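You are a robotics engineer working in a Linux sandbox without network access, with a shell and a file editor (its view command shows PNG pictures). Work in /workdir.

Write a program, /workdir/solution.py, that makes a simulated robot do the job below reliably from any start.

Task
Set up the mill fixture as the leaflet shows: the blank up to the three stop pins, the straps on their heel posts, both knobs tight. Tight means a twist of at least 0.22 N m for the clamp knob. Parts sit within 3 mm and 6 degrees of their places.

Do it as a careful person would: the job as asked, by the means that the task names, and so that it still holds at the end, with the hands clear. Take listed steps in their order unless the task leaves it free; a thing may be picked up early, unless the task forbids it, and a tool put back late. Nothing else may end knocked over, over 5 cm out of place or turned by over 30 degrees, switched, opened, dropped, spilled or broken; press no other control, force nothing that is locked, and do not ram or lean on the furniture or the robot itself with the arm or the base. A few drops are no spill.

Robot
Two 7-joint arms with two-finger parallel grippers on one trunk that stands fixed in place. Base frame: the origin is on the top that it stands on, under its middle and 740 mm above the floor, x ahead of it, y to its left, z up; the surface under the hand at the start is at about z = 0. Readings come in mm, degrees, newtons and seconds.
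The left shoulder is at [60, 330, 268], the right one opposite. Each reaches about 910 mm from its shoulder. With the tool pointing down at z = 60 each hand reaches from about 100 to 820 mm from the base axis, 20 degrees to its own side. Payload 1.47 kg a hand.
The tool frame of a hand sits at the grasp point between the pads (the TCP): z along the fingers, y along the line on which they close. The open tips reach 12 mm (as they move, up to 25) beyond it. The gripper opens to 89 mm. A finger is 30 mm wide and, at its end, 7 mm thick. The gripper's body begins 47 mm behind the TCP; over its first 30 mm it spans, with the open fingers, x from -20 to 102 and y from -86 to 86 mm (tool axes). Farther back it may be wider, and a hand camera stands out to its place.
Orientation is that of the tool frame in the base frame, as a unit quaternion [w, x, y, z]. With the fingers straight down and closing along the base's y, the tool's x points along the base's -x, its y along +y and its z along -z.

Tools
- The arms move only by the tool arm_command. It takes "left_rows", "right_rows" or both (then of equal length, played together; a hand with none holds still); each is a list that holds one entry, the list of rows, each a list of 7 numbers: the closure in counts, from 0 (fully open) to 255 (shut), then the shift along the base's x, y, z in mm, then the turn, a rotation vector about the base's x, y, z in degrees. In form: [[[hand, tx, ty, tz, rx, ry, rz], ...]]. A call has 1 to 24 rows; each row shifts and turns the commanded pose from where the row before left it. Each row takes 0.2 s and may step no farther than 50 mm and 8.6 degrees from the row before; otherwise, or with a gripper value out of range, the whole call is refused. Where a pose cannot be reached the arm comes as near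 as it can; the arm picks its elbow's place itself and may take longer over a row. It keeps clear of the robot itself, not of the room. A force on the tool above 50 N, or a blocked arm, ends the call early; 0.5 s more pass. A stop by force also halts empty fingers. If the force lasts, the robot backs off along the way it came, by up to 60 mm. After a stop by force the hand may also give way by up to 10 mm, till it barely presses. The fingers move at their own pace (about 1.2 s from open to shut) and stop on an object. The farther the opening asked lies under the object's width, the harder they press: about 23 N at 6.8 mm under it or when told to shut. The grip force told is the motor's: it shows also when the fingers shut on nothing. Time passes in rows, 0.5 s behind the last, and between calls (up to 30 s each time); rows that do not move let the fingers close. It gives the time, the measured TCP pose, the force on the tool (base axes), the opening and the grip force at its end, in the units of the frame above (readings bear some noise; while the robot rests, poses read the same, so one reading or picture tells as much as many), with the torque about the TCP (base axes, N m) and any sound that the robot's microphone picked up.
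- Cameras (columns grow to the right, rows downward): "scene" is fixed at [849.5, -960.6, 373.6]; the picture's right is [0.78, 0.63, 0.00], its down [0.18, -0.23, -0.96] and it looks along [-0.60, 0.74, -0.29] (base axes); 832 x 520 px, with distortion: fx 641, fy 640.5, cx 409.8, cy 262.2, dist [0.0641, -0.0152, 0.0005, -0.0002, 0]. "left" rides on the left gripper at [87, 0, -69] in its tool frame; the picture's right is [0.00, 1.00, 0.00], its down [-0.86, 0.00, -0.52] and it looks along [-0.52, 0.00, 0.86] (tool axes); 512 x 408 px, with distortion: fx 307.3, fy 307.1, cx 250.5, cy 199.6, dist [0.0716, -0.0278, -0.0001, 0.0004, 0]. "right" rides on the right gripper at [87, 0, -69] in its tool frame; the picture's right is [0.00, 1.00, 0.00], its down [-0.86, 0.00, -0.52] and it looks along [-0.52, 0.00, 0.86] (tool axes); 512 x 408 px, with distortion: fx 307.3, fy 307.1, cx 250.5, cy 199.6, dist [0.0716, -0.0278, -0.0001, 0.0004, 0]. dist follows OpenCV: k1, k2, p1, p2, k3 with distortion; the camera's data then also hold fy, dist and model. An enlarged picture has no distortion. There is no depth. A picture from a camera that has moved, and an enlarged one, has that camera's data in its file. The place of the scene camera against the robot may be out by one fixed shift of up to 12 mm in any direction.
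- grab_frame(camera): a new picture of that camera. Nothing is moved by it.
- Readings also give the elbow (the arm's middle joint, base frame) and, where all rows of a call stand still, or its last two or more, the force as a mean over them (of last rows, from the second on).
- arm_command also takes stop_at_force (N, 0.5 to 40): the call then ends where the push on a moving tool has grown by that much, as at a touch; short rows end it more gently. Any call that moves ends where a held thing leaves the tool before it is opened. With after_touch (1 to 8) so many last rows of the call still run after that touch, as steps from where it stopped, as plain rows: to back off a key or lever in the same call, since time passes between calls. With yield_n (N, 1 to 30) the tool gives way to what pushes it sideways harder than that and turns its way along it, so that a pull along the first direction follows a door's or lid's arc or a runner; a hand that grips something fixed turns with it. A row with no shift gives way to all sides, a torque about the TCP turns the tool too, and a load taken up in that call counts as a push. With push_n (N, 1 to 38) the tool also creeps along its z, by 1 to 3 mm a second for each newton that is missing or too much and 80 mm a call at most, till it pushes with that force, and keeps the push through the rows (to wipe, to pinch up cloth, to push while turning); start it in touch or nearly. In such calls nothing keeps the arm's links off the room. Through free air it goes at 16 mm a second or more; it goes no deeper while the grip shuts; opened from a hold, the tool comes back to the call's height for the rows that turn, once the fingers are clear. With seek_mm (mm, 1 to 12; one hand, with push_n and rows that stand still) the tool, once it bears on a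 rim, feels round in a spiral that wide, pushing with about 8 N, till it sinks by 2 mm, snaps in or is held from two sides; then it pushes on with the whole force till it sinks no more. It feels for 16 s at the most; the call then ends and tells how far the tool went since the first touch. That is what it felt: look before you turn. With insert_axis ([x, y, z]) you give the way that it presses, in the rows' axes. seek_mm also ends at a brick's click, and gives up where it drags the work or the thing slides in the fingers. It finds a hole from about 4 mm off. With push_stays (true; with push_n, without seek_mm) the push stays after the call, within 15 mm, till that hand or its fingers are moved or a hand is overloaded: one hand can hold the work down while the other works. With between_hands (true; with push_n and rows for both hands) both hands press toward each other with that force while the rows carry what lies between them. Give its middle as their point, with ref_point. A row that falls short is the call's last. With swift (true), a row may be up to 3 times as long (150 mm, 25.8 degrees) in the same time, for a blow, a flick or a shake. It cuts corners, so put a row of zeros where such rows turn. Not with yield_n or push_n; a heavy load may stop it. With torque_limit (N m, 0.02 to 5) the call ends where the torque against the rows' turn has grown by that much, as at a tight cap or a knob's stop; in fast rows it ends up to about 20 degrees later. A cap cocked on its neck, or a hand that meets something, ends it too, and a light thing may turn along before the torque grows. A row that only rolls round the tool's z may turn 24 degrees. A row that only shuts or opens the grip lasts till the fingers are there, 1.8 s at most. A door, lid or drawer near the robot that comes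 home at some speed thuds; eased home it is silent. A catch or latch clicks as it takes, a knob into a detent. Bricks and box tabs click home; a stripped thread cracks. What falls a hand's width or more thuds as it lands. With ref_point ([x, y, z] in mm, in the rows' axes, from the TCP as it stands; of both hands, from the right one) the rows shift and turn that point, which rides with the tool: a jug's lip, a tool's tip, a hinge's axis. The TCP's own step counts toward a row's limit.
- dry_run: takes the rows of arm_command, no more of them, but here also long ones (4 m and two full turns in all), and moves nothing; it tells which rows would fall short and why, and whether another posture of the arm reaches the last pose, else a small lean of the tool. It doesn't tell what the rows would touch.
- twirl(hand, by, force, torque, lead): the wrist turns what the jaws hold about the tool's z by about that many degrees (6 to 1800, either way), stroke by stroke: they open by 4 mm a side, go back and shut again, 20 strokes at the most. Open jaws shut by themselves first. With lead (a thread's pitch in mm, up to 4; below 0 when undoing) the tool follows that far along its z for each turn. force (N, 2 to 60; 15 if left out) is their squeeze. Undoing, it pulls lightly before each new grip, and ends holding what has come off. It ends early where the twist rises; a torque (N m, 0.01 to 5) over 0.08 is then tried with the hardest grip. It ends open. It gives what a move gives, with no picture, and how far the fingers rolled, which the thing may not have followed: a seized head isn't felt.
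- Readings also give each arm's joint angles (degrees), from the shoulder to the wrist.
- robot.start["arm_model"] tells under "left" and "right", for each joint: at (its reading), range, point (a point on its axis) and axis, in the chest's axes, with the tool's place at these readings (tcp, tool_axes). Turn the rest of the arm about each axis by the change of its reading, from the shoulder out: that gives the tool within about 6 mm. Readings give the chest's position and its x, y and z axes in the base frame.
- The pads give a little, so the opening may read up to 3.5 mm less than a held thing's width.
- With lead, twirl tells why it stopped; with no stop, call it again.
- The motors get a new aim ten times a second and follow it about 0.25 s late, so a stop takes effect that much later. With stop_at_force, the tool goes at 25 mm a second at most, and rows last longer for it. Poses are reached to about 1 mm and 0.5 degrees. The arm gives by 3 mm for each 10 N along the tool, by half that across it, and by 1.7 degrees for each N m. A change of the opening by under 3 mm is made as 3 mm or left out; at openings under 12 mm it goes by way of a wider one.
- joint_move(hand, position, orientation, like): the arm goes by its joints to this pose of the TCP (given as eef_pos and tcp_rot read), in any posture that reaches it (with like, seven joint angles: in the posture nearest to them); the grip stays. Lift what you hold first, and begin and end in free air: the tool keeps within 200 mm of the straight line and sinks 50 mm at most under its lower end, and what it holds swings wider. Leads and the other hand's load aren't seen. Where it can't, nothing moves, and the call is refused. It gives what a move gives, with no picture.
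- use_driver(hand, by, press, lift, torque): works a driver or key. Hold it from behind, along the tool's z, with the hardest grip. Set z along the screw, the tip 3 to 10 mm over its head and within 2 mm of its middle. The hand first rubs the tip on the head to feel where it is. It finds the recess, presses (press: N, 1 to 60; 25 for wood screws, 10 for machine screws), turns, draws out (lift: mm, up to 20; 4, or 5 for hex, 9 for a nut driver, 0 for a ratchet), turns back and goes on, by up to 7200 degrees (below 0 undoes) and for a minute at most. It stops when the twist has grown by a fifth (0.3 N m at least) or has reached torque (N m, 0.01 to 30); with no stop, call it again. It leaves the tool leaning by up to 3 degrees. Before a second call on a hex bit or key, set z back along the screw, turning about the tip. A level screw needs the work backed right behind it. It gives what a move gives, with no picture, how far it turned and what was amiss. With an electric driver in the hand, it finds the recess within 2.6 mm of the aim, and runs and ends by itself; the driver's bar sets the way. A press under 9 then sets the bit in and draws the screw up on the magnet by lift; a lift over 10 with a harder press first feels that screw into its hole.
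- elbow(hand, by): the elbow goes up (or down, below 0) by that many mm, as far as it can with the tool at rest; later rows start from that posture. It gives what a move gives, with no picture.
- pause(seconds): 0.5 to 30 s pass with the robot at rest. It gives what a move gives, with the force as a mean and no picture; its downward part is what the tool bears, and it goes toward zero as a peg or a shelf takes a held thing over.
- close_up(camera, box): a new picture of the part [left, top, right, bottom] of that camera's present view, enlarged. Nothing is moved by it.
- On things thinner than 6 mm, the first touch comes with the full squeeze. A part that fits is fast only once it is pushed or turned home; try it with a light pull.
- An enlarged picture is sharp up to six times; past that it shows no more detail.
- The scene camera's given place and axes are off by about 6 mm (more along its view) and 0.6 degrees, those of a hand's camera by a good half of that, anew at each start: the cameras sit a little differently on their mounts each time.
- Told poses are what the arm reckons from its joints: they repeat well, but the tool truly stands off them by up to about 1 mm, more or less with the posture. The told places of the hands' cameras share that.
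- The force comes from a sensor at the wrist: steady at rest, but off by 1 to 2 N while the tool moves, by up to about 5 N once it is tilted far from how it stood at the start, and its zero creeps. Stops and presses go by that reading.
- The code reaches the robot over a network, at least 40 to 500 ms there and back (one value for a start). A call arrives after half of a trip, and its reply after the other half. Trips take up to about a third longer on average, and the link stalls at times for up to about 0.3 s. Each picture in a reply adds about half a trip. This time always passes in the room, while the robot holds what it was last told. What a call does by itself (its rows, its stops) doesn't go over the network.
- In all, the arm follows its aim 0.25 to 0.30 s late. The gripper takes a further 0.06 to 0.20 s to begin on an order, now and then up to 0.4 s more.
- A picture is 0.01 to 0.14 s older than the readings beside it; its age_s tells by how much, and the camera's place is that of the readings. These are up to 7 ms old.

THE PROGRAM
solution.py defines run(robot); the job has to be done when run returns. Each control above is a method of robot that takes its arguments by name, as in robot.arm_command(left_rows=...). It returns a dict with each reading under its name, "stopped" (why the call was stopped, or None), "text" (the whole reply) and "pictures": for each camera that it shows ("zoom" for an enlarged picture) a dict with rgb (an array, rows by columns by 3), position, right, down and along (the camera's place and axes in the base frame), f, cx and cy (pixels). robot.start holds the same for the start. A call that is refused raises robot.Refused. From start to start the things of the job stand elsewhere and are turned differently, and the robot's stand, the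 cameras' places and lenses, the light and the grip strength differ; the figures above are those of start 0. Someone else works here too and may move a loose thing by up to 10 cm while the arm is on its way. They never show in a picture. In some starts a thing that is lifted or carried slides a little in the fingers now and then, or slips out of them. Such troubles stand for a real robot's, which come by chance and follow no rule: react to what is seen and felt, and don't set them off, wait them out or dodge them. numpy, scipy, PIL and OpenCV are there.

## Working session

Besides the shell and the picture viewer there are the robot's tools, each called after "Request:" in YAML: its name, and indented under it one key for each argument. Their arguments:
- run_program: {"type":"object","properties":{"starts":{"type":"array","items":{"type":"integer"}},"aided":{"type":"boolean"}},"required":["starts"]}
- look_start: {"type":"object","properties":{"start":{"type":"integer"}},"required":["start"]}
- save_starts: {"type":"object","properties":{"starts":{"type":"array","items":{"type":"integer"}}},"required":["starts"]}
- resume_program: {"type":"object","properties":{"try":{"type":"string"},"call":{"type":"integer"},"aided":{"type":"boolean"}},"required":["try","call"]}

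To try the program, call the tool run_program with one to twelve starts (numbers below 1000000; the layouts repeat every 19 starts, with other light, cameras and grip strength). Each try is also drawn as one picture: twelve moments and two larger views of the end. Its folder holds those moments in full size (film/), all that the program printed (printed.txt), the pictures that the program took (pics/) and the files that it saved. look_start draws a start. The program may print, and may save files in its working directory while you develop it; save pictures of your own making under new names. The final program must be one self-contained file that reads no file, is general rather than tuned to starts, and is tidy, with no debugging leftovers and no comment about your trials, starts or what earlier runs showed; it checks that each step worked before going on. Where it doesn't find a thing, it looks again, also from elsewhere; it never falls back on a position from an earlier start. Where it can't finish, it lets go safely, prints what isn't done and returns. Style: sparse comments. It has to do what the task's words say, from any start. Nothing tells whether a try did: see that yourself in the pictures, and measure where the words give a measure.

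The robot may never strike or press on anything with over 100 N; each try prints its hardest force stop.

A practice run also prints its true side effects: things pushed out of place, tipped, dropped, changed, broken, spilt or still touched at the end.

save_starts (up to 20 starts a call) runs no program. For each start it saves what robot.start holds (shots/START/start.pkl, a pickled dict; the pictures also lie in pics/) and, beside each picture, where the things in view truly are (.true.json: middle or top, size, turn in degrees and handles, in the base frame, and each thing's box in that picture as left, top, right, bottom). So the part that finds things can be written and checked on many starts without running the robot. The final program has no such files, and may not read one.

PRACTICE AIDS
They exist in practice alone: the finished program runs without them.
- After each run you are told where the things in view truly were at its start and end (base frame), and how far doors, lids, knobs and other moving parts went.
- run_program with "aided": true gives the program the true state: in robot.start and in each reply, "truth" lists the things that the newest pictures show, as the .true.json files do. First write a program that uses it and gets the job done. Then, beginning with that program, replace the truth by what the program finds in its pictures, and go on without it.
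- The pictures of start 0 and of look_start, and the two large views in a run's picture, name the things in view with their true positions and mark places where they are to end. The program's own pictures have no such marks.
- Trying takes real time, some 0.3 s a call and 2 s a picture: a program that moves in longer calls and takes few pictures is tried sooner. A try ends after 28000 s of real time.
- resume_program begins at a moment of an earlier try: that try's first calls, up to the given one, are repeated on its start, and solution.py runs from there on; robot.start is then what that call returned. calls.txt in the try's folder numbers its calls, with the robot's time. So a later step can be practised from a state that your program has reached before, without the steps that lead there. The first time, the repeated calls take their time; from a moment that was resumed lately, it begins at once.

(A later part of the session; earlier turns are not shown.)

```bash
cd /workdir; cat src/70_handling.py src/80_job.py
```

```text
# ---------------------------------------------------------------- handling one part

def withdraw(arm, load_bottom=HOVER):
    """Lifts the hand straight up, clear of all that may lie on the bench."""
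    bottom = min(hand_bottom(arm.tool, arm.width), load_bottom)
    if bottom < HOVER - 10:
        arm.shift((HOVER - bottom) * Z, step=20)


class Transfer:
    """A part on its way in one hand; hold is its pose in the tool's frame."""

    def __init__(self, bench, plan):
        self.bench, self.arm, self.part, self.kind = bench, plan.arm, plan.part, plan.part.kind
        self.hold, self.width = plan.grasp.hold, plan.grasp.width
        self.held = False

    @property
    def T(self):
        return self.arm.tool @ self.hold

    @property
    def grasp(self):
        return Grasp(0, self.hold, self.width)

    def lose(self, why):
        self.held = False
        self.bench.forget(self.part)
        raise Trouble(why)

    def check_grip(self):
        self.part.T = self.T
        if not -5 < self.arm.width - self.width < 3:
            self.lose(f"the {self.kind.name} is not in the fingers")

    def sight(self, tool):
        """Looks at the part anew; gives the tool's pose for taking it."""
        bench, part, before = self.bench, self.part, self.part.T
        if not bench.refit(self.arm.look(around(part.middle, self.kind.shape.radius + 10)), part):
            self.lose(f"the {self.kind.name} is no longer there")
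        return part.T @ inverse(before) @ tool

    def take(self, stance):
        bench, arm, part = self.bench, self.arm, self.part
        arm.grip(self.width + GAP)
        if not bench.travel(arm, stance.posture):
            raise Trouble(f"the arm found no way to the {self.kind.name}")
        arm.rest()
        tool = self.sight(stance.tool)
        rise = apply(part.T, self.kind.shape.points)[:, 2].max() + 6 - hand_bottom(tool, self.width + GAP)
        if not arm.move(raised(tool, rise), still=2, stop_at_force=10):
            raise Trouble(f"something is in the way to the {self.kind.name}")
        tool = self.sight(tool)
        arm.hone(raised(tool, rise))
        if not arm.shift(-rise * Z, step=3, stop_at_force=7):
            if arm.tool[2, 3] > tool[2, 3] + 2:
                self.lose(f"the fingers met something beside the {self.kind.name}")
            arm.shift(0.8 * Z)
        arm.grip(0)
        arm.rest()
        self.hold, self.held = inverse(arm.tool) @ part.T, True
        self.check_grip()
        self.regard(resting=True)
        arm.shift(16 * Z, step=4)
        self.withdraw()
        self.check_grip()

    def regard(self, resting=False):
        """Sees how the part sits in the fingers; tells how far it has slid."""
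        shape, before = self.kind.shape, self.T
        view = self.arm.look(apply(before, 1.5 * (shape.points - shape.middle) + shape.middle))
        screens = self.bench.screens(view, self.part.middle, shape.radius, self.part)
        axes, roll = view.tool[:3, :3], 0 if len(self.kind.turns) > 12 else 1
        T, quality = settle([view], shape, before, (2 if resting else 0.1, 1 if resting else 0.1, 0.2, 1, 1 + 3 * resting, roll),
                            2 if resting else 0.5, screens, axes)
        if not resting:
            pivot = pose(apply(before, shape.middle), axes)
            poses = [pivot @ spin(Y, angle) @ inverse(pivot) @ before for angle in range(-30, 31, 5)]
            shifts = np.outer(np.arange(-14, 4, 0.4), Z)
            slid, better = locate(view, shape, poses, shifts, (1, 0.3, 4, 0.5, 4, roll), screens, axes)
            log('   regard',fmt(inverse(view.tool)@T),quality,fmt(inverse(view.tool)@slid),better)
            T = slid if better > quality + 0.12 else before
        self.hold = inverse(view.tool) @ T
        self.check_grip()
        return norm(apply(T, shape.points) - apply(before, shape.points)).max()

    def withdraw(self):
        withdraw(self.arm, lowest(self.kind, self.T) if self.held else HOVER)

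    def carry(self, goals, floor):
        """Takes the part to above one of the goals; gives that one's index."""
        bench, arm = self.bench, self.arm
        for _ in range(3):
            tools = releases(goals, self.grasp, floor)
            load = np.insert(apply(self.hold, self.kind.shape.points[::9]), 3, 0, 1)
            for stance in stances(bench, arm, tools, self.width, self.part, goals[0])[:4]:
                arrived = bench.travel(arm, stance.posture, [load])
                self.check_grip()
                if arrived:
                    break
            else:
                break
            arm.rest()
            if self.regard() < 3:
                return stance.index
        raise Trouble(f"the {self.kind.name} cannot be brought to its place")

    def lower(self, goal):
        clear = self.arm.move(goal @ inverse(self.hold), still=2, stop_at_force=8)
        self.check_grip()
        if not clear:
            raise Trouble(f"the {self.kind.name} met something on its way down")

    def aim(self, place, entry):
        """Holds the part just above that pose on the plate; gives the pose on the bench."""
        bench, arm = self.bench, self.arm
        self.lower(raised(bench.plate @ place, entry + 10))
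        self.regard()
        bench.refit_plate(arm.look(around(apply(bench.plate, place[:3, 3]), 55)))
        arm.hone(raised(bench.plate @ place, entry + 3) @ inverse(self.hold))
        return bench.plate @ place

    def press(self, goal, floor, force=6):
        """Lowers the part till it bears or the fingers near the floor; gives how far it is left short of that."""
        tool = releases(goal[None], self.grasp, floor)[0]
        depth = min(self.T[2, 3] - goal[2, 3] + 3, hand_bottom(self.arm.tool, self.width) - floor - 1)
        self.arm.shift(-depth * Z, step=1.2, stop_at_force=force)
        self.check_grip()
        return self.arm.tool[2, 3] - tool[2, 3]

    def feel(self):
        """Feels round for the hole with the part's end."""
        self.arm.shift(np.zeros(3), still=3, push_n=10, seek_mm=4, insert_axis=[0, 0, -1])
        self.arm.aim = self.arm.told
        self.check_grip()

    def insert(self, place, entry):
        for _ in range(3):
            goal = self.aim(place, entry)
            short = self.press(goal, DECK)
            if short > 1.2:
                self.feel()
                short = self.press(goal, DECK, 12)
            if short < 2:
                return
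        raise Trouble(f"the {self.kind.name} does not go home")

    def set_down(self, goals):
        goal = goals[self.carry(goals, 0)]
        self.lower(raised(goal, 6))
        self.press(goal, 0)
        self.let_go()
        self.part.T = raised(self.T, goal[2, 3] - self.T[2, 3])

    def put_aside(self):
        """Sets the part down on a free spot, in the way of resting that is nearest to how it hangs."""
        rest = max(self.kind.rests, key=lambda rest: rest[2, :3] @ self.T[2, :3])
        for spot in free_spots(self.bench, self.part):
            goals = np.array([flat(*spot, yaw) @ rest for yaw in ANY])
            if stances(self.bench, self.arm, releases(goals, self.grasp, 0), self.width, self.part, goals[0]):
                return self.set_down(goals)
        raise Trouble(f"there is no room to set the {self.kind.name} down")

    def let_go(self):
        self.part.T, self.held = self.T, False
        self.arm.grip(self.width + GAP)


# ---------------------------------------------------------------- the job

PITCH = 1.25
TWIST = 0.32


class Job:
    def __init__(self, robot):
        self.bench = Bench(robot)
        self.transfer = None
        self.done = []

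    def choose(self, kind, places):
        """The best transfer of a loose part to one of the places, or else a step towards it."""
        bench = self.bench
        if bench.missing(kind):
            bench.search([kind], bench.last_seen)
        loose = [part for part in bench.parts if part.kind is kind and not part.seat]
        goals = bench.plate @ places
        plans = list(filter(None, (plan_transfer(bench, part, part.T, goals, DECK) for part in loose)))
        if plans:
            return min(plans, key=lambda plan: plan.cost)
        neighbours = [other for other in bench.parts if other.kind.pinches and not other.seat
                      and any(0 < apart(other.T, part.T) < 100 for part in loose)]
        for part in loose + sorted(neighbours, key=lambda other: min(apart(other.T, part.T) for part in loose)):
            plan = plan_detour(bench, part, goals if part.kind is kind else None)
            if plan:
                return plan
        raise Trouble(f"no {kind.name} was found within reach")

    def bring(self, seat):
        """Brings a part to the seat and gives it, or None if it has only come a step nearer."""
        places = alike(seat.kind, seat.start @ seat.T)
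        plan = self.choose(seat.kind, places)
        transfer = self.transfer = Transfer(self.bench, plan)
        transfer.take(plan.pick)
        if not plan.floor:
            return transfer.set_down(plan.goals)
        transfer.insert(places[transfer.carry(plan.goals, DECK)], seat.entry)
        if seat.kind.shape is KNOB:
            transfer.arm.roll(min(160 - transfer.arm.joints[6], 80), transfer.T[:3, 3], -1.2)
        transfer.let_go()
        transfer.part.seat = seat
        return transfer.part

    def offset(self, arm, part):
        """How a part stands against its seat, along the plate's axes; it is forgotten if it is not seen there."""
        bench, kind, shape = self.bench, part.kind, part.kind.shape
        view = arm.look(around(apply(bench.plate @ part.seat.T, shape.middle), max(shape.radius + 12, 40)))
        bench.refit_plate(view)
        home = bench.plate @ part.seat.T
        screens = bench.screens(view, part.middle, shape.radius + 10, part)
        yaws = range(0, 72, 4) if shape is KNOB else range(-8, 9, 2) if shape is BLANK else [0]
        shifts = disc(16, 0.8) if shape is BLANK else np.outer(np.arange(-2, 14, 0.5), Z)
        free = (2, 2, 0, 0, 0, 2) if shape is BLANK else (0.4, 0.4, 2, 1, 1, 2 * (len(kind.turns) < 12))
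        T, quality = locate(view, shape, [home @ spin(Z, yaw) for yaw in yaws], shifts, free, screens)
        log('offset', part.seat.name, fmt(inverse(home) @ T), quality)
        if quality < 0.45:
            bench.forget(part)
            raise Trouble(f"the {kind.name} is not seen in its place")
        return apply(inverse(bench.plate), T[:3, 3]) - part.seat.T[:3, 3]

    def station(self, tools, width, part):
        """Brings an open hand down to one of the tool poses on the plate; gives its arm and that pose."""
        bench = self.bench
        for arm in bench.arms:
            withdraw(arm)
        options = [(arm, stance) for arm in bench.arms
                   for stance in stances(bench, arm, bench.plate @ tools, width, part, part.T)]
        for arm, stance in sorted(options, key=lambda option: option[1].cost + option[0].effort(option[1].posture) / 8)[:4]:
            arm.grip(width)
            if bench.travel(arm, stance.posture) and arm.move(raised(stance.tool, 25), still=2, stop_at_force=7):
                bench.refit_plate(arm.look(around(part.middle, 60)))
                if arm.move(bench.plate @ tools[stance.index], still=2, stop_at_force=7):
                    return arm, bench.plate @ tools[stance.index]
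            withdraw(arm)
        raise Trouble(f"the hand found no way to the {part.kind.name}")

    def push_home(self, blank):
        """Pushes the blank with one pad up to the side pins, and draws it along them to the end pin."""
        span = 76
        at = (3, span / 2 - 38, DECK + 8 + fingertip(span))
        arm, _ = self.station(np.array([pose(at, tool_frame(yaw)) for yaw in (0, 180)]), span, blank)
        along, across = self.bench.plate[:3, :2].T
        arm.shift(24 * across, step=1.5, stop_at_force=5)
        arm.shift(1.5 * across)
        arm.shift(-9 * along, step=0.8)
        log('pushed', fmt(inverse(self.bench.plate) @ arm.tool), arm.force @ self.bench.plate[:3, :3])
        arm.shift(1.5 * along - 6 * across, step=3, still=2)
        if norm(self.offset(arm, blank)) > 1.5:
            raise Trouble("the blank is not up to the pins")

    def tighten(self, knob):
        """Runs the knob down, in strokes that the wrist has room for, till it takes the twist."""
        bench, span = self.bench, 50
        tools = np.array([pose(knob.seat.T[:3, 3] + 36 * Z, tool_frame(yaw)) for yaw in ANY])
        arm, tool = self.station(tools, span, knob)
        log('knob at', self.offset(arm, knob))
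        rolls = np.arange(-160, 161, 10)
        other, balls = bench.other(arm), hand_balls(span + 8)
        room = arm.chain.clearance(arm.joints + np.outer(rolls - arm.joints[6], np.eye(7)[6]), balls[balls[:, 3] > 15],
                                   bench.fixed(arm) + other.chain.solids(other.joints))
        first = max(rolls[(room < 8) & (rolls < arm.joints[6])], default=-160) + 10
        stroke = float(min(rolls[(room < 8) & (rolls > arm.joints[6])], default=160) - 10 - first)
        log('stroke', first, stroke)
        for _ in range(int(3600 / max(stroke, 60))):
            arm.move(pose(tool[:3, 3], tool_frame(heading(arm.tool) + 180)))
            arm.roll(first - arm.joints[6], tool[:3, 3])
            arm.hone(pose(tool[:3, 3], tool_frame(heading(arm.tool) + 180)))
            tight = arm.twirl(stroke, PITCH, TWIST)
            log(fmt(inverse(bench.plate) @ arm.tool), arm.joints)
            if tight:
                break
        if self.offset(arm, knob)[2] > 1.5 or not tight:
            raise Trouble("the knob is not down tight")

    def finish(self, part):
        if part.kind.shape is BLANK:
            self.push_home(part)
        elif part.kind.shape is KNOB:
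            self.tighten(part)
        elif norm(self.offset(self.transfer.arm, part)) > 2.5:
            part.seat = None
            raise Trouble(f"the {part.kind.name} is not home")
        part.T = self.bench.plate @ part.seat.T

    def clear(self):
        """Leaves both hands empty and raised."""
        transfer = self.transfer
        for _ in range(2):
            if transfer and transfer.held:
                try:
                    transfer.withdraw()
                    transfer.put_aside()
                except Trouble as trouble:
                    print(trouble)
        for arm in self.bench.arms:
            withdraw(arm)

    def fill(self, seat):
        for _ in range(10):
            try:
                part = next((part for part in self.bench.parts if part.seat is seat), None) or self.bring(seat)
                if part:
                    self.finish(part)
                    self.done.append(seat.name)
                    return
            except Trouble as trouble:
                print(f"{seat.name}: {trouble}")
            finally:
                self.clear()
        raise Trouble(f"gave up on the {seat.name}")

    def work(self):
        bench = self.bench
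        bench.get_bearings()
        for arm in bench.arms[::-1]:
            bench.calibrate(arm)
        bench.search(KINDS)
        for seat in SEATS:
            self.fill(seat)


def run(robot):
    job = Job(robot)
    try:
        job.work()
    except (Trouble, robot.Refused) as trouble:
        print(trouble)
    left = [seat.name for seat in SEATS if seat.name not in job.done]
    print("Not done: " + ", ".join(left) if left else "The fixture is set up.")
```

```bash
cd /workdir; for f in dev/main.py dev/quick.py dev/hooks.py dev/lg.sh dev/show.py dev/offline.py dev/plantest.py dev/load.py solution.py; do echo "== $f"; cat $f; done; ls runs | tail -30; ls shots; df -h /workdir | tail -1; nproc
```

```text
== dev/main.py
import sys,pickle; sys.path.insert(0,'/workdir/dev')
import load; exec(load.source('80')); exec(open('/workdir/dev/hooks.py').read()); exec(open('/workdir/dev/quick.py').read())
trace(Transfer,'take','press','feel','set_down','put_aside'); trace(Job,'fill'); trace(Bench,'search','identify')
_settle=settle
def _refit(f):
    def g(self,view,part,*a):
        b=part.T; r=f(self,view,part,*a); log('refit',fmt(part),'moved %.1f'%norm(b[:3,3]-part.T[:3,3]),r); return r
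    return g
Bench.refit=_refit(Bench.refit)
_print=print
def print(*a): log('PRINT',*a); _print(*a)
_run=run
QUICK=globals().get('QUICK',False)
def _work(self):
    b=self.bench; k=int(os.getcwd().split('start')[-1])
    if QUICK and glob.glob(f'/workdir/runs/*_start{k}/bench.pkl'): quick(b)
    else:
        b.get_bearings()
        for arm in b.arms[::-1]: b.calibrate(arm)
        b.search(KINDS)
        pickle.dump((b.plate,b.leaflet,[a.lens_error for a in b.arms],[(p.kind.name,p.T) for p in b.parts]),open('bench.pkl','wb'))
    for p in b.parts: log(fmt(p))
    for seat in SEATS: self.fill(seat)
Job.work=_work
def run(robot): _run(Spy(robot))
== dev/quick.py
import os,glob
def quick(b):
    k=int(os.getcwd().split('start')[-1])
    f=sorted(glob.glob(f'/workdir/runs/*_start{k}/bench.pkl'))[-1]
    for arm in b.arms: arm.shift(max(420 - arm.tool[2, 3], 0) * Z)
    for arm in b.arms + b.arms[:1]:
        arm.travel(PARK, b.furniture() + [TABLE] + b.other(arm).chain.solids(b.other(arm).joints))
    b.plate,b.leaflet,le,parts=pickle.load(open(f,'rb'))[:4]
    for a,e in zip(b.arms,le): a.lens_error=e; a.look()
    b.parts=[Part(KIND[n],T) for n,T in parts if norm(T[:2,3])>40]
    for p in b.parts:
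        if abs(lowest(p.kind,p.T))<4: p.T=raised(p.T,-lowest(p.kind,p.T) if not upright(p.T) else -p.T[2,3])
def restore(b,done):
    k=int(os.getcwd().split('start')[-1].split('_')[0])
    f=sorted(glob.glob(f'/workdir/runs/*_start{k}/bench.pkl'))[-1]
    b.plate,b.leaflet,le,parts=pickle.load(open(f,'rb'))[:4]
    for a,e in zip(b.arms,le): a.lens_error=e; a.opening=a.width; a.look()
    b.parts=[Part(KIND[n],T) for n,T in parts if norm(T[:2,3])>40]
    for seat,at in zip(SEATS,done):
        p=min([p for p in b.parts if p.kind is seat.kind and not p.seat],key=lambda p:norm(p.middle[:2]-at) if at else 0)
        p.T=b.plate@seat.T; p.seat=seat
== dev/hooks.py
import time as _t, pickle as _p, functools as _f, builtins as _b
np.set_printoptions(precision=1,suppress=True,linewidth=170)
_log=open('log.txt','w'); _t0=_t.time(); _c0=_t.process_time(); _state={'n':0,'z':0,'t':0}
def log(*a): _b.print('[%d z%d t%.0f r%.0f]'%(_state['n'],_state['z'],_state['t'],_t.time()-_t0),*a,file=_log,flush=True)
class Spy:
    def __init__(s,r): s._r=r; s.start=r.start; s.Refused=r.Refused
    def __getattr__(s,k):
        f=getattr(s._r,k)
        def g(**kw):
            try: r=f(**kw)
            except s._r.Refused as e:
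                _state['n']+=1; log('REFUSED',k,str(e)[:300],np.round(kw.get('position',0)),np.round(kw.get('like',0)),'from',_state.get('q')); raise
            _state['n']+=1; _state['t']=r.get('time',_state['t'])
            if 'left_joint angles' in r: _state['q']=[np.round(r[a+'_joint angles']).astype(int).tolist() for a in ('left','right')]
            if k=='close_up': _state['z']+=1
            if r.get('stopped'): log('  stopped',k,str(r['stopped']).split('; the commanded')[0].replace('the force on the tool changed by as much as was asked','touch')[:200])
            if k=='twirl' or 'seek_mm' in kw or 'sound' in r['text'] or 'out of reach' in r['text'] or 'fall short' in r['text']:
                log('  text',k,' | '.join(l for l in r['text'].split('\n') if not any(w in l for w in ('eef_pos','tcp_rot','joint angles','elbow:','chest','joints allow','moment:','wrist_force','time:','grasp_force')))[:600])
            return r
        return g
def fmt(v):
    if isinstance(v,np.ndarray) and v.shape==(4,4):
        return '<%.1f %.1f %.1f y%.1f z(%.2f %.2f %.2f)>'%(*v[:3,3],heading(v),*v[:3,2])
    if isinstance(v,np.ndarray): return np.array2string(v,precision=1) if v.size<13 else 'arr%s'%(v.shape,)
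    if isinstance(v,Kind): return v.name
    if isinstance(v,Part): return v.kind.name+fmt(v.T)
    if isinstance(v,Arm): return v.side
    if isinstance(v,Seat): return v.name
    if isinstance(v,Stance): return 'st%.0f'%v.cost+fmt(v.tool)
    if isinstance(v,(float,np.floating)): return '%.2f'%v
    if isinstance(v,(tuple,list)): return '('+', '.join(fmt(x) for x in v)+')' if len(v)<8 else 'list%d'%len(v)
    if isinstance(v,(str,int,bool,np.bool_)) or v is None: return str(v)
    return type(v).__name__
def trace(owner,*names):
    for name in names:
        def wrap(f,name=name):
            @_f.wraps(f)
            def g(*a,**k):
                try: r=f(*a,**k)
                except Trouble as e: log(name,*[fmt(x) for x in a[owner is not None:]],'TROUBLE',e); raise
                log(name,*[fmt(x) for x in a[owner is not None:]],'->',fmt(r)); return r
            return g
        if owner is None: globals()[name]=wrap(globals()[name])
        else: setattr(owner,name,wrap(getattr(owner,name)))
== dev/lg.sh
#!/bin/bash
cat /workdir/runs/$1*/log.txt | sed -E 's/z\(([^)]*)\)/(\1)/g; s/-?0\.00\b/0/g; s/(\.[0-9]{2})[0-9]{4,}/\1/g; s/ z[0-9]+ t[0-9]+ r[0-9]+\]/&/' 
== dev/show.py
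exec(open('/workdir/dev/offline.py').read())
z=zooms(sys.argv[1]); idx=[int(a)-1 for a in sys.argv[3:]]
mont([label(np.ascontiguousarray(pic(z[i])['rgb']),i+1) for i in idx],int(sys.argv[2]))
== dev/offline.py
import sys,json,glob,pickle,time; sys.path.insert(0,'/workdir/dev')
import load; exec(load.source())
np.set_printoptions(precision=1,suppress=True,linewidth=170)
def pic(f):
    p=json.load(open(f[:-4]+'.json')); p['rgb']=cv2.imread(f)[:,:,::-1]; return p
def zooms(d): return sorted(glob.glob(d+'/pics/*_zoom.png'),key=lambda f:int(f.split('/')[-1].split('_')[0]))
def mont(ims,cols,out='/workdir/tmp/m.png',scale=1):
    h=max(i.shape[0] for i in ims); w=max(i.shape[1] for i in ims)
    M=np.zeros((-(-len(ims)//cols)*h,cols*w,3),np.uint8)
    for k,i in enumerate(ims):
        if i.ndim==2: i=np.dstack([i]*3)
        M[k//cols*h:k//cols*h+i.shape[0],k%cols*w:k%cols*w+i.shape[1]]=np.clip(i,0,255)[:,:,::-1]
    if scale!=1: M=cv2.resize(M,None,fx=scale,fy=scale,interpolation=cv2.INTER_AREA)
    cv2.imwrite(out,M)
def label(im,t,p=(4,16),c=(255,0,255),s=.5):
    cv2.putText(im,str(t),(int(p[0]),int(p[1])),0,s,c,1); return im
def dots(im,uv,c=(0,255,0),r=1):
    for u in np.reshape(uv,(-1,2)): cv2.circle(im,(int(round(np.clip(u[0],-1e4,1e4))),int(round(np.clip(u[1],-1e4,1e4)))),r,c,-1)
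    return im
def truth(i):
    seen={}
    for c in ('scene','left','right'):
        for t in json.load(open(f'/workdir/shots/{i%19}/pics/000_{c}.true.json'))['things']: seen[(t['name'],tuple(t['centre']))]=t
    return list(seen.values())
def overlay(view,shape,T,c=(0,255,0),im=None,n=200,r=0):
    im=np.ascontiguousarray(view.rgb.astype(np.uint8)) if im is None else im
    p,nn=shape.edges(T,view,n)
    return dots(im,view.project(apply(T,p)),c,r)
== dev/plantest.py
exec(open('/workdir/dev/offline.py').read()); exec(open('/workdir/dev/hooks.py').read())
class R: pass
def mk(d):
    k=int(d.split('start')[1]); r=R(); r.start=pickle.load(open(f'/workdir/shots/{k%19}/start.pkl','rb'))
    b=Bench(r); b.plate,b.leaflet,le,parts=pickle.load(open(d+'/bench.pkl','rb'))
    b.parts=[Part(KIND[n],T) for n,T in parts if norm(T[:2,3])>40]; return k,b
for d in sorted(glob.glob('/workdir/runs/00[89]_*')):
    k,b=mk(d); line=f'{k}:'; t0=time.time()
    for seat in SEATS:
        T=b.plate@(flat(6,-10)@seat.T if seat.kind.name=='blank' else seat.T)
        goals=alike(seat.kind,T)
        loose=[p for p in b.parts if p.kind is seat.kind and p.seat is None]
        if not loose: line+=' -'; continue
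        plans=[p for p in (plan_transfer(b,p,p.T,goals,DECK) for p in loose) if p]
        if plans:
            p=min(plans,key=lambda p:p.cost); line+=f' {seat.kind.name}:{p.arm.side[0]}{p.cost:.0f}'
        else:
            p=plan_detour(b,loose[0],goals); line+=f' {seat.kind.name}:DETOUR'+(f'({p.arm.side[0]}{p.cost:.0f})' if p else 'FAIL'+fmt(loose[0]))
        part=p.part if p else loose[0]; part.T=b.plate@seat.T; part.seat=seat
    print(line,round(time.time()-t0))
== dev/load.py
import glob
def source(upto='99'):
    return ''.join(open(f).read() for f in sorted(glob.glob('/workdir/src/*.py')) if f.split('/')[-1][:2]<=upto)
== solution.py
QUICK=True; exec(open('/workdir/dev/main.py').read())
006_start3
006_start4
006_start5
006_start6
006_start7
006_start9
007_start0
007_start7
008_start0
008_start7
009_start1
009_start10
009_start2
009_start3
009_start4
009_start5
009_start6
009_start8
009_start9
010_start1
011_start1
012_start1
013_start1
014_start1
015_start1
016_start1
017_start5
017_start7
018_start5
018_start7
0
1
10
11
12
13
14
15
16
17
18
2
3
4
5
6
7
8
9
/dev/vda        252G  2.1G   80G   3% /
2
```

```bash
cd /workdir; ls runs/018_start5 runs/018_start5/film | head -40; grep -n "stopped\|REFUSED" runs/018_start5/log.txt | grep -v touch | cut -c1-330 | head -70
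```

```text
runs/018_start5:
calls.txt
film
film.png
log.txt
pics
printed.txt
solution.py

runs/018_start5/film:
00_0s.png
01_99s.png
02_199s.png
03_483s.png
04_850s.png
05_1190s.png
06_1803s.png
07_2338s.png
08_2878s.png
09_3541s.png
10_4132s.png
11_4828s.png
43:[107 z22 t176 r160]   stopped arm_command stopped in row 4 (left hand): it sank and bears again, or is held from two sides
135:[385 z69 t720 r661]   stopped twirl the twist at the wrist rose to the torque asked for
136:[385 z69 t720 r661]   text twirl left_mean force: [-0.08, -0.01, -0.4] | left_gripper_width: 23.5 | right_mean force: [0.38, 0.22, 0.07] | right_gripper_width: 53.5 | fingers rolled: 1.0 | strokes: 2 | stopped: the twist at the wrist rose to the torque asked for
164:[485 z78 t966 r885]   stopped twirl the twist at the wrist rose to the torque asked for
165:[485 z78 t966 r885]   text twirl left_mean force: [-0.18, 0.05, -0.38] | left_gripper_width: 23.5 | right_mean force: [0.57, 0.36, 0.14] | right_gripper_width: 53.5 | fingers rolled: 258.0 | strokes: 3 | stopped: the twist at the wrist rose to the torque asked for
182:[608 z108 t1190 r1085] REFUSED joint_move it found no way there; nothing moved [-86. 260. 328.] [ 92.  24.   2.  74.  28.  81. -90.] from [[0, -50, 0, 120, 0, 110, 0], [49, 18, 47, 93, 32, 97, -81]]
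183:[609 z108 t1190 r1085] REFUSED joint_move it found no way there; nothing moved [-89. 188. 320.] [ 71.  21.  24.  84.  30.  89. -85.] from [[0, -50, 0, 120, 0, 110, 0], [49, 18, 47, 93, 32, 97, -81]]
184:[610 z108 t1190 r1085] REFUSED joint_move it found no way there; nothing moved [-94. 149. 326.] [ 60.  19.  36.  89.  31.  93. -83.] from [[0, -50, 0, 120, 0, 110, 0], [49, 18, 47, 93, 32, 97, -81]]
186:[615 z108 t1199 r1092]   stopped joint_move stopped (left hand): the force on the tool passed its limit at 74 N (the readings are from after the stop)
193:[726 z139 t1407 r1271] REFUSED joint_move it found no way there; nothing moved [-120.  321.  208.] [ 89. -63.  28. 164.  46. 115. -74.] from [[54, -62, 15, 167, 17, 80, -25], [-43, -33, 3, 147, -16, 88, 143]]
194:[728 z139 t1409 r1272] REFUSED joint_move it found no way there; nothing moved [-120.  321.  208.] [ 89. -63.  28. 164.  46. 115. -74.] from [[72, -62, 21, 166, 31, 97, -49], [-43, -33, 3, 147, -16, 88, 143]]
195:[730 z139 t1410 r1273] REFUSED joint_move it found no way there; nothing moved [-120.  321.  208.] [ 89. -63.  28. 164.  46. 115. -74.] from [[81, -62, 24, 165, 38, 105, -61], [-43, -33, 3, 147, -16, 88, 143]]
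199:[790 z154 t1517 r1357]   stopped joint_move stopped (right hand): the arm was blocked
202:[831 z164 t1592 r1418]   stopped joint_move stopped (left hand): the arm was blocked (arm near the robot's body)
203:[840 z165 t1607 r1428] REFUSED joint_move it found no way there; nothing moved [ -86. -260.  328.] [ 92.  24.   2.  74.  28.  81. -90.] from [[65, 18, -2, 91, 12, 79, -69], [0, -50, 0, 120, 0, 110, 0]]
204:[841 z165 t1607 r1429] REFUSED joint_move it found no way there; nothing moved [  96. -240.  282.] [ 79.  21.  -0.  83.  20.  80. -80.] from [[65, 18, -2, 91, 12, 79, -69], [0, -50, 0, 120, 0, 110, 0]]
205:[843 z165 t1608 r1429] REFUSED joint_move it found no way there; nothing moved [  96. -240.  282.] [ 79.  21.  -0.  83.  20.  80. -80.] from [[68, 19, 4, 87, 14, 80, -73], [0, -50, 0, 120, 0, 110, 0]]
207:[852 z166 t1621 r1439] REFUSED joint_move it found no way there; nothing moved [-86. 260. 328.] [ 92.  24.   2.  74.  28.  81. -90.] from [[29, -50, 0, 120, 0, 110, -1], [83, -17, 1, 110, 26, 93, -100]]
208:[854 z166 t1622 r1440] REFUSED joint_move it found no way there; nothing moved [-86. 260. 328.] [ 92.  24.   2.  74.  28.  81. -90.] from [[29, -50, 0, 120, 0, 110, -1], [84, 4, 5, 92, 26, 87, -95]]
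209:[855 z166 t1622 r1440] REFUSED joint_move it found no way there; nothing moved [-60. 211. 358.] [ 88.  14.   3.  83.  27.  84. -93.] from [[29, -50, 0, 120, 0, 110, -1], [84, 4, 5, 92, 26, 87, -95]]
210:[858 z166 t1624 r1441] REFUSED joint_move it found no way there; nothing moved [-86. 260. 328.] [ 92.  24.   2.  74.  28.  81. -90.] from [[29, -50, 0, 120, 0, 110, -1], [85, 13, 7, 84, 26, 84, -92]]
212:[860 z166 t1624 r1443] REFUSED joint_move it found no way there; nothing moved [-38. 290. 556.] [ 10. -79.  -8.  96.  24. 136.  -4.] from [[29, -50, 0, 120, 0, 110, -1], [85, 13, 7, 84, 26, 84, -92]]
213:[861 z166 t1624 r1444] REFUSED joint_move it found no way there; nothing moved [111. 275. 528.] [ 20. -64.  -4. 108.  12. 123.  -2.] from [[29, -50, 0, 120, 0, 110, -1], [85, 13, 7, 84, 26, 84, -92]]
214:[863 z166 t1627 r1445] REFUSED joint_move it found no way there; nothing moved [111. 275. 528.] [ 20. -64.  -4. 108.  12. 123.  -2.] from [[24, -57, -2, 114, 6, 116, -2], [85, 13, 7, 84, 26, 84, -92]]
217:[947 z184 t1778 r1561] REFUSED joint_move it found no way there; nothing moved [  81. -488.  626.] [164. -77.  25.  85.  -3. 117.  82.] from [[0, -50, 0, 120, 0, 110, 0], [-114, -39, -8, 84, -58, 150, 161]]
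218:[949 z184 t1783 r1564] REFUSED joint_move it found no way there; nothing moved [  81. -488.  626.] [164. -77.  25.  85.  -3. 117.  82.] from [[0, -50, 0, 120, 0, 110, 0], [62, -50, 16, 80, -43, 151, 150]]
219:[951 z184 t1785 r1565] REFUSED joint_move it found no way there; nothing moved [  81. -488.  626.] [164. -77.  25.  85.  -3. 117.  82.] from [[0, -50, 0, 120, 0, 110, 0], [127, -58, 26, 81, -28, 140, 129]]
222:[980 z190 t1834 r1601] REFUSED joint_move it found no way there; nothing moved [260. 346. 228.] [ 71.  29.   1.  88.  13.  37. -27.] from [[-88, -50, -1, 120, -1, 110, 1], [48, 14, 3, 86, 9, 37, -8]]
223:[982 z190 t1836 r1602] REFUSED joint_move it found no way there; nothing moved [260. 346. 228.] [ 71.  29.   1.  88.  13.  37. -27.] from [[-88, -50, -1, 120, -1, 110, 1], [58, 21, 4, 87, 10, 37, -17]]
224:[984 z190 t1837 r1603] REFUSED joint_move it found no way there; nothing moved [260. 346. 228.] [ 71.  29.   1.  88.  13.  37. -27.] from [[-88, -50, -1, 120, -1, 110, 1], [63, 25, 4, 87, 11, 37, -21]]
230:[1050 z208 t1946 r1694] REFUSED joint_move it found no way there; nothing moved [ -86. -260.  328.] [ 92.  24.   2.  74.  28.  81. -90.] from [[78, -6, 11, 86, 12, 95, 30], [-24, 0, 2, 110, 14, 44, -30]]
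231:[1052 z208 t1948 r1695] REFUSED joint_move it found no way there; nothing moved [ -86. -260.  328.] [ 92.  24.   2.  74.  28.  81. -90.] from [[78, 9, 14, 81, 19, 88, -29], [-24, 0, 2, 110, 14, 44, -30]]
232:[1054 z208 t1950 r1697] REFUSED joint_move it found no way there; nothing moved [ -86. -260.  328.] [ 92.  24.   2.  74.  28.  81. -90.] from [[82, 16, 11, 78, 23, 84, -60], [-24, 0, 2, 110, 14, 44, -30]]
235:[1102 z219 t2031 r1766] REFUSED joint_move it found no way there; nothing moved [ -9. 157. 171.] [ 57.  22.  28. 107.  30.  73. -13.] from [[0, -50, 0, 120, 0, 110, 0], [52, 14, 2, 92, 19, 52, -44]]
236:[1104 z219 t2034 r1768] REFUSED joint_move it found no way there; nothing moved [ -9. 157. 171.] [ 57.  22.  28. 107.  30.  73. -13.] from [[0, -50, 0, 120, 0, 110, 0], [53, 18, 16, 100, 24, 62, -29]]
237:[1105 z219 t2034 r1768] REFUSED joint_move it found no way there; nothing moved [ 85. 200. 190.] [ 55.  20.  22. 103.  27.  68. -21.] from [[0, -50, 0, 120, 0, 110, 0], [53, 18, 16, 100, 24, 62, -29]]
239:[1110 z219 t2043 r1774]   stopped joint_move stopped (left hand): the force on the tool passed its limit at 70 N (the readings are from after the stop)
240:[1156 z229 t2129 r1845] REFUSED joint_move it found no way there; nothing moved [-103. -493.  635.] [113. -68.  25.  72.  14. 121. -63.] from [[0, -50, 0, 120, 0, 110, 0], [71, -45, 19, 76, 14, 114, -83]]
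241:[1166 z230 t2152 r1861]   stopped joint_move stopped (right hand): the arm was blocked (arm near the robot's body)
248:[1235 z250 t2278 r1968] REFUSED joint_move it found no way there; nothing moved [-119.  321.  208.] [ 88. -63.  28. 164.  46. 115. -74.] from [[53, -63, 15, 168, 17, 80, -24], [-25, 41, -4, 64, -25, 63, 72]]
249:[1237 z250 t2280 r1969] REFUSED joint_move it found no way there; nothing moved [-119.  321.  208.] [ 88. -63.  28. 164.  46. 115. -74.] from [[71, -63, 21, 166, 31, 97, -49], [-25, 41, -4, 64, -25, 63, 72]]
250:[1239 z250 t2281 r1970] REFUSED joint_move it found no way there; nothing moved [-119.  321.  208.] [ 88. -63.  28. 164.  46. 115. -74.] from [[81, -63, 24, 165, 38, 105, -60], [-25, 41, -4, 64, -25, 63, 72]]
253:[1287 z261 t2365 r2040]   stopped joint_move stopped (left hand): the arm was blocked (arm near the robot's body)
256:[1332 z272 t2447 r2103] REFUSED joint_move it found no way there; nothing moved [ 217. -420.  440.] [-30. -50.   0. 120.   0. 110.   0.] from [[78, -2, 0, 105, 28, 83, -107], [-18, -16, 0, 103, 2, 78, -4]]
257:[1333 z272 t2447 r2103] REFUSED joint_move it found no way there; nothing moved [ 347. -453.  449.] [-24. -33.  -0. 112.   1.  94.  -2.] from [[78, -2, 0, 105, 28, 83, -107], [-18, -16, 0, 103, 2, 78, -4]]
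258:[1335 z272 t2448 r2104] REFUSED joint_move it found no way there; nothing moved [ 347. -453.  449.] [-24. -33.  -0. 112.   1.  94.  -2.] from [[78, -2, 0, 105, 28, 83, -107], [-19, -24, -2, 108, 1, 86, -2]]
259:[1338 z272 t2450 r2105] REFUSED joint_move it found no way there; nothing moved [ 217. -420.  440.] [-30. -50.   0. 120.   0. 110.   0.] from [[78, -2, 0, 105, 28, 83, -107], [-20, -33, -2, 112, 0, 94, 0]]
260:[1339 z272 t2450 r2105] REFUSED joint_move it found no way there; nothing moved [ 280. -441.  447.] [-25. -41.  -1. 116.  -0. 102.  -0.] from [[78, -2, 0, 105, 28, 83, -107], [-20, -33, -2, 112, 0, 94, 0]]
261:[1342 z272 t2452 r2106] REFUSED joint_move it found no way there; nothing moved [ 217. -420.  440.] [-30. -50.   0. 120.   0. 110.   0.] from [[78, -2, 0, 105, 28, 83, -107], [-23, -41, -2, 116, -1, 102, 1]]
262:[1345 z272 t2454 r2107] REFUSED joint_move it found no way there; nothing moved [ 390. -216.  328.] [ 53.  14.   1.  92.  20.  53. -45.] from [[78, -2, 0, 105, 28, 83, -107], [-25, -50, -2, 120, -2, 110, 3]]
263:[1346 z272 t2454 r2108] REFUSED joint_move it found no way there; nothing moved [ 206. -202.  322.] [ 66.   6.   1.  99.  24.  68. -76.] from [[78, -2, 0, 105, 28, 83, -107], [-25, -50, -2, 120, -2, 110, 3]]
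265:[1357 z275 t2471 r2121]   stopped joint_move stopped (left hand): the arm was blocked
266:[1361 z275 t2477 r2126] REFUSED joint_move it found no way there; nothing moved [-86. 260. 328.] [ 92.  24.   2.  74.  28.  81. -90.] from [[15, -17, 5, 87, 12, 72, -42], [58, 2, 6, 90, 17, 81, -48]]
267:[1362 z275 t2477 r2126] REFUSED joint_move it found no way there; nothing moved [ 86. 234. 370.] [ 75.  13.   4.  82.  22.  81. -69.] from [[15, -17, 5, 87, 12, 72, -42], [58, 2, 6, 90, 17, 81, -48]]
268:[1364 z275 t2479 r2127] REFUSED joint_move it found no way there; nothing moved [ 86. 234. 370.] [ 75.  13.   4.  82.  22.  81. -69.] from [[15, -17, 5, 87, 12, 72, -42], [61, 7, 10, 86, 19, 81, -58]]
270:[1368 z275 t2484 r2131]   stopped joint_move stopped (left hand): the arm was blocked
271:[1391 z281 t2523 r2166] REFUSED joint_move it found no way there; nothing moved [ 438. -464.  396.] [-10. -12.  -1. 102. -14.  93.  54.] from [[73, 1, 6, 118, 29, 69, -113], [11, 26, -3, 85, -27, 75, 107]]
272:[1392 z281 t2523 r2166] REFUSED joint_move it found no way there; nothing moved [ 556. -425.  327.] [  1.   7.  -2.  94. -21.  84.  80.] from [[73, 1, 6, 118, 29, 69, -113], [11, 26, -3, 85, -27, 75, 107]]
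273:[1393 z281 t2523 r2166] REFUSED joint_move it found no way there; nothing moved [ 607. -390.  281.] [  6.  17.  -2.  89. -24.  80.  94.] from [[73, 1, 6, 118, 29, 69, -113], [11, 26, -3, 85, -27, 75, 107]]
274:[1396 z281 t2526 r2167] REFUSED joint_move it found no way there; nothing moved [ 556. -425.  327.] [  1.   7.  -2.  94. -21.  84.  80.] from [[73, 1, 6, 118, 29, 69, -113], [6, 17, -3, 89, -24, 80, 93]]
275:[1399 z281 t2528 r2169] REFUSED joint_move it found no way there; nothing moved [ 438. -464.  396.] [-10. -12.  -1. 102. -14.  93.  54.] from [[73, 1, 6, 118, 29, 69, -113], [2, 7, -4, 94, -20, 84, 80]]
276:[1400 z281 t2528 r2169] REFUSED joint_move it found no way there; nothing moved [ 499. -451.  364.] [ -4.  -2.  -3.  98. -17.  88.  67.] from [[73, 1, 6, 118, 29, 69, -113], [2, 7, -4, 94, -20, 84, 80]]
277:[1403 z281 t2530 r2170] REFUSED joint_move it found no way there; nothing moved [ 438. -464.  396.] [-10. -12.  -1. 102. -14.  93.  54.] from [[73, 1, 6, 118, 29, 69, -113], [0, -2, -6, 98, -17, 88, 67]]
278:[1406 z281 t2531 r2171] REFUSED joint_move it found no way there; nothing moved [ 217. -420.  440.] [-30. -50.   0. 120.   0. 110.   0.] from [[73, 1, 6, 118, 29, 69, -113], [5, -12, -14, 102, -16, 93, 56]]
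279:[1407 z281 t2531 r2171] REFUSED joint_move it found no way there; nothing moved [ 317. -465.  432.] [-12. -31.  -7. 111.  -8. 102.  28.] from [[73, 1, 6, 118, 29, 69, -113], [5, -12, -14, 102, -16, 93, 56]]
280:[1408 z281 t2531 r2171] REFUSED joint_move it found no way there; nothing moved [ 377. -472.  417.] [ -4. -22. -11. 107. -12.  97.  42.] from [[73, 1, 6, 118, 29, 69, -113], [5, -12, -14, 102, -16, 93, 56]]
281:[1411 z281 t2533 r2172] REFUSED joint_move it found no way there; nothing moved [ 317. -465.  432.] [-12. -31.  -7. 111.  -8. 102.  28.] from [[73, 1, 6, 118, 29, 69, -113], [4, -22, -17, 106, -14, 98, 44]]
282:[1414 z281 t2535 r2174] REFUSED joint_move it found no way there; nothing moved [ 217. -420.  440.] [-30. -50.   0. 120.   0. 110.   0.] from [[73, 1, 6, 118, 29, 69, -113], [5, -33, -17, 111, -14, 103, 35]]
283:[1415 z281 t2535 r2174] REFUSED joint_move it found no way there; nothing moved [ 259. -450.  441.] [-13. -42.  -9. 116.  -7. 106.  18.] from [[73, 1, 6, 118, 29, 69, -113], [5, -33, -17, 111, -14, 103, 35]]
284:[1418 z281 t2536 r2175] REFUSED joint_move it found no way there; nothing moved [ 217. -420.  440.] [-30. -50.   0. 120.   0. 110.   0.] from [[73, 1, 6, 118, 29, 69, -113], [6, -45, -17, 115, -14, 108, 28]]
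```

View /workdir/start0/pics/000_scene.png

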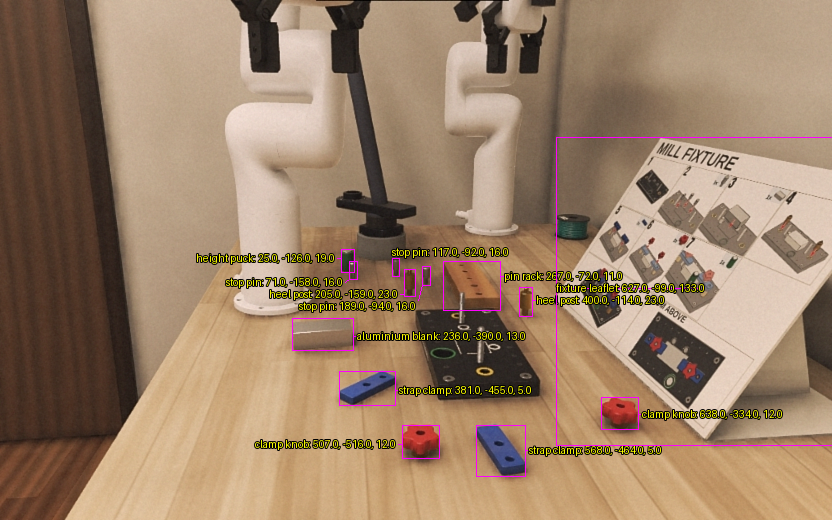

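View /workdir/runs/018_start5/film.png

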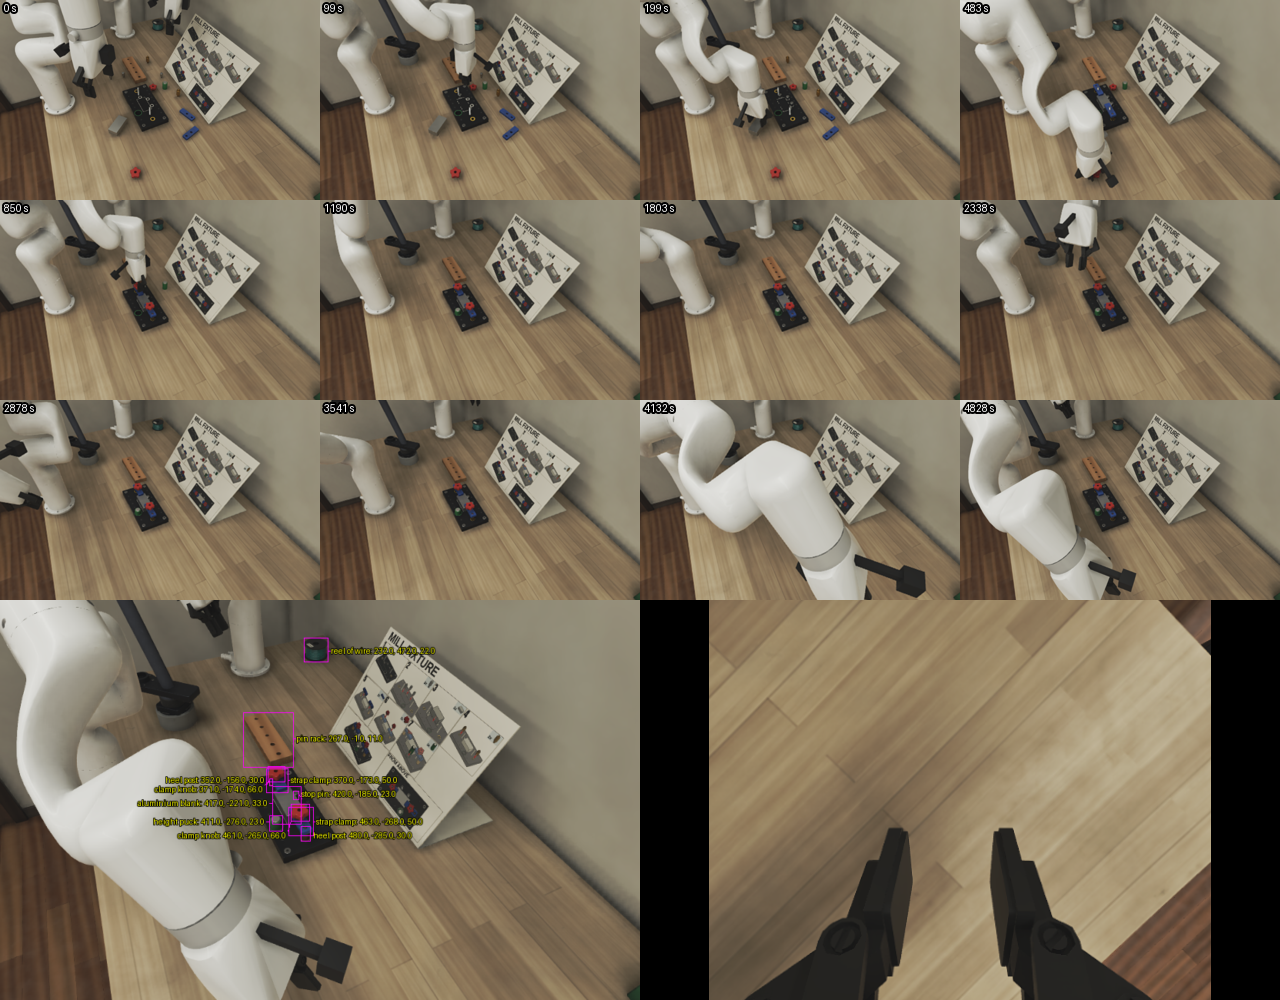

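```bash
cd /workdir; sed -n 166,200p runs/018_start5/log.txt | cut -c1-260; sed -n '608,618p;786,792p' runs/018_start5/calls.txt | cut -c1-300; cat runs/018_start5/printed.txt
```

```text
[485 z78 t966 r885] <-63.8 0.9 89.5 y-34.4 z(-0.00 0.00 -1.00)> [  4.1  -9.9  22.9 152.7   6.6  36.4 100.5]
[486 z79 t966 r886] offset knob 2 <0.3 -0.0 0.4 y55.3 z(0.01 0.00 1.00)> 0.7244417808865495
[487 z79 t968 r887] fill knob 2 -> None
[491 z80 t975 r893]    locate 0.7597937005305069
[491 z80 t975 r893] refit puck<461.8 -72.6 0.0 y0.0 z(0.00 0.00 1.00)> moved 2.3 True
[493 z81 t980 r897]    locate 0.6932751093433401
[493 z81 t980 r897] refit puck<462.4 -72.4 0.0 y0.0 z(0.00 0.00 1.00)> moved 0.7 True
[503 z82 t995 r909] take st0<461.7 -74.8 41.9 y15.0 z(-0.00 -0.00 -1.00)> -> None
[506 z83 t999 r916]    regard <-0.9 -0.5 42.1 y15.3 z(0.01 -0.00 -1.00)> 0.7753176854937446 <-1.0 -0.5 42.3 y15.3 z(0.01 -0.00 -1.00)> 0.7850891740978294
[508 z84 t1004 r922]    regard <-0.8 -0.5 42.1 y15.3 z(0.01 -0.00 -1.00)> 0.7744927051455728 <-0.9 -0.5 42.2 y15.3 z(0.01 -0.00 -1.00)> 0.7920328498455897
[514 z85 t1014 r931] press <410.4 -276.4 11.1 y-149.8 z(0.00 0.00 1.00)> 20.00 -> -2.79
[516 z86 t1015 r933] offset height puck <-0.3 -0.9 -0.9 y-0.0 z(0.01 0.02 1.00)> 0.21666199749393034
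[516 z86 t1015 r933] PRINT height puck: the puck is not seen in its place
[548 z96 t1069 r985] identify View puck [239.8 437.   19. ] 20.98 -> (<241.9 442.4 12.0 y52.5 z(0.61 0.79 0.00)>, 0.31)
[577 z102 t1128 r1034] identify View puck [  53.  -411.6   19. ] 20.98 -> (<54.7 -430.6 12.0 y43.7 z(0.72 0.69 0.00)>, 0.33)
[578 z103 t1128 r1035] identify View puck [ 54.5 -22.6  19. ] 20.98 -> (<36.5 -17.8 12.0 y54.5 z(0.58 0.81 0.00)>, 0.22)
[608 z108 t1190 r1085] REFUSED joint_move it found no way there; nothing moved [-86. 260. 328.] [ 92.  24.   2.  74.  28.  81. -90.] from [[0, -50, 0, 120, 0, 110, 0], [49, 18, 47, 93, 32, 97, -81]]
[609 z108 t1190 r1085] REFUSED joint_move it found no way there; nothing moved [-89. 188. 320.] [ 71.  21.  24.  84.  30.  89. -85.] from [[0, -50, 0, 120, 0, 110, 0], [49, 18, 47, 93, 32, 97, -81]]
[610 z108 t1190 r1085] REFUSED joint_move it found no way there; nothing moved [-94. 149. 326.] [ 60.  19.  36.  89.  31.  93. -83.] from [[0, -50, 0, 120, 0, 110, 0], [49, 18, 47, 93, 32, 97, -81]]
[611 z108 t1190 r1085]   text dry_run right hand would fall short: row 2 (row 2: the arm would meet the other arm; short by 12.0 mm and 2.0 degrees; no clear posture reaches the last pose from here; it does with the tool turned by [23.0, -6.0, -19.0] degrees a
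[615 z108 t1199 r1092]   stopped joint_move stopped (left hand): the force on the tool passed its limit at 74 N (the readings are from after the stop)
[623 z111 t1209 r1104] identify View puck [  655.1 -1007.1    19. ] 20.98 -> (<673.5 -990.7 12.0 y-134.6 z(-0.70 -0.71 0.00)>, 0.38)
[624 z112 t1209 r1105] identify View puck [ 781.6 -962.6   19. ] 20.98 -> (<788.7 -973.4 12.0 y45.3 z(0.70 0.71 0.00)>, 0.27)
[678 z126 t1302 r1185] identify View puck [247.8 443.3  19. ] 20.98 -> (<264.2 443.4 12.0 y-172.0 z(-0.99 -0.14 0.00)>, 0.29)
[707 z133 t1374 r1243] identify View puck [259.7 456.4  19. ] 20.98 -> (<240.3 436.5 12.0 y47.9 z(0.67 0.74 0.00)>, 0.21)
[723 z138 t1402 r1267] identify View puck [  64.  -420.7   19. ] 20.98 -> (<75.3 -429.0 12.0 y135.2 z(-0.71 0.70 0.00)>, 0.27)
[724 z139 t1402 r1268] identify View puck [ 190.9 -545.9   19. ] 20.98 -> (<184.1 -537.0 12.0 y-44.7 z(0.71 -0.70 0.00)>, 0.20)
[726 z139 t1407 r1271] REFUSED joint_move it found no way there; nothing moved [-120.  321.  208.] [ 89. -63.  28. 164.  46. 115. -74.] from [[54, -62, 15, 167, 17, 80, -25], [-43, -33, 3, 147, -16, 88, 143]]
[728 z139 t1409 r1272] REFUSED joint_move it found no way there; nothing moved [-120.  321.  208.] [ 89. -63.  28. 164.  46. 115. -74.] from [[72, -62, 21, 166, 31, 97, -49], [-43, -33, 3, 147, -16, 88, 143]]
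[730 z139 t1410 r1273] REFUSED joint_move it found no way there; nothing moved [-120.  321.  208.] [ 89. -63.  28. 164.  46. 115. -74.] from [[81, -62, 24, 165, 38, 105, -61], [-43, -33, 3, 147, -16, 88, 143]]
[741 z142 t1424 r1284] identify View puck [  48.6 -413.3   19. ] 20.98 -> (<58.1 -428.8 12.0 y90.6 z(-0.01 1.00 0.00)>, 0.24)
[748 z144 t1438 r1295] search (puck) [ 410.1 -276.9   27.7] -> None
[748 z144 t1438 r1295] PRINT height puck: no puck was found within reach
[790 z154 t1517 r1357]   stopped joint_move stopped (right hand): the arm was blocked
[807 z157 t1546 r1381] identify View puck [259.9 454.   19. ] 20.98 -> (<233.1 463.5 12.0 y21.8 z(0.93 0.37 0.00)>, 0.21)
608 1190.6 s dry_run
609 1193.2 s joint_move
610 1194.9 s joint_move
611 1197.2 s joint_move
612 1198.7 s joint_move
613 1202.0 s joint_move
614 1203.8 s joint_move
615 1205.0 s pause
616 1205.1 s close_up
617 1208.0 s joint_move
618 1209.2 s pause
786 1521.7 s joint_move
787 1523.4 s joint_move
788 1525.0 s joint_move
789 1526.7 s joint_move
790 1528.5 s joint_move
791 1529.7 s pause
792 1529.9 s close_up
blank: the blank is not up to the pins
height puck: the puck is not seen in its place
height puck: no puck was found within reach
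height puck: no puck was found within reach
height puck: no puck was found within reach
height puck: no puck was found within reach
height puck: no puck was found within reach
height puck: no puck was found within reach
height puck: no puck was found within reach
height puck: no puck was found within reach
height puck: no puck was found within reach
gave up on the height puck
Not done: height puck
```

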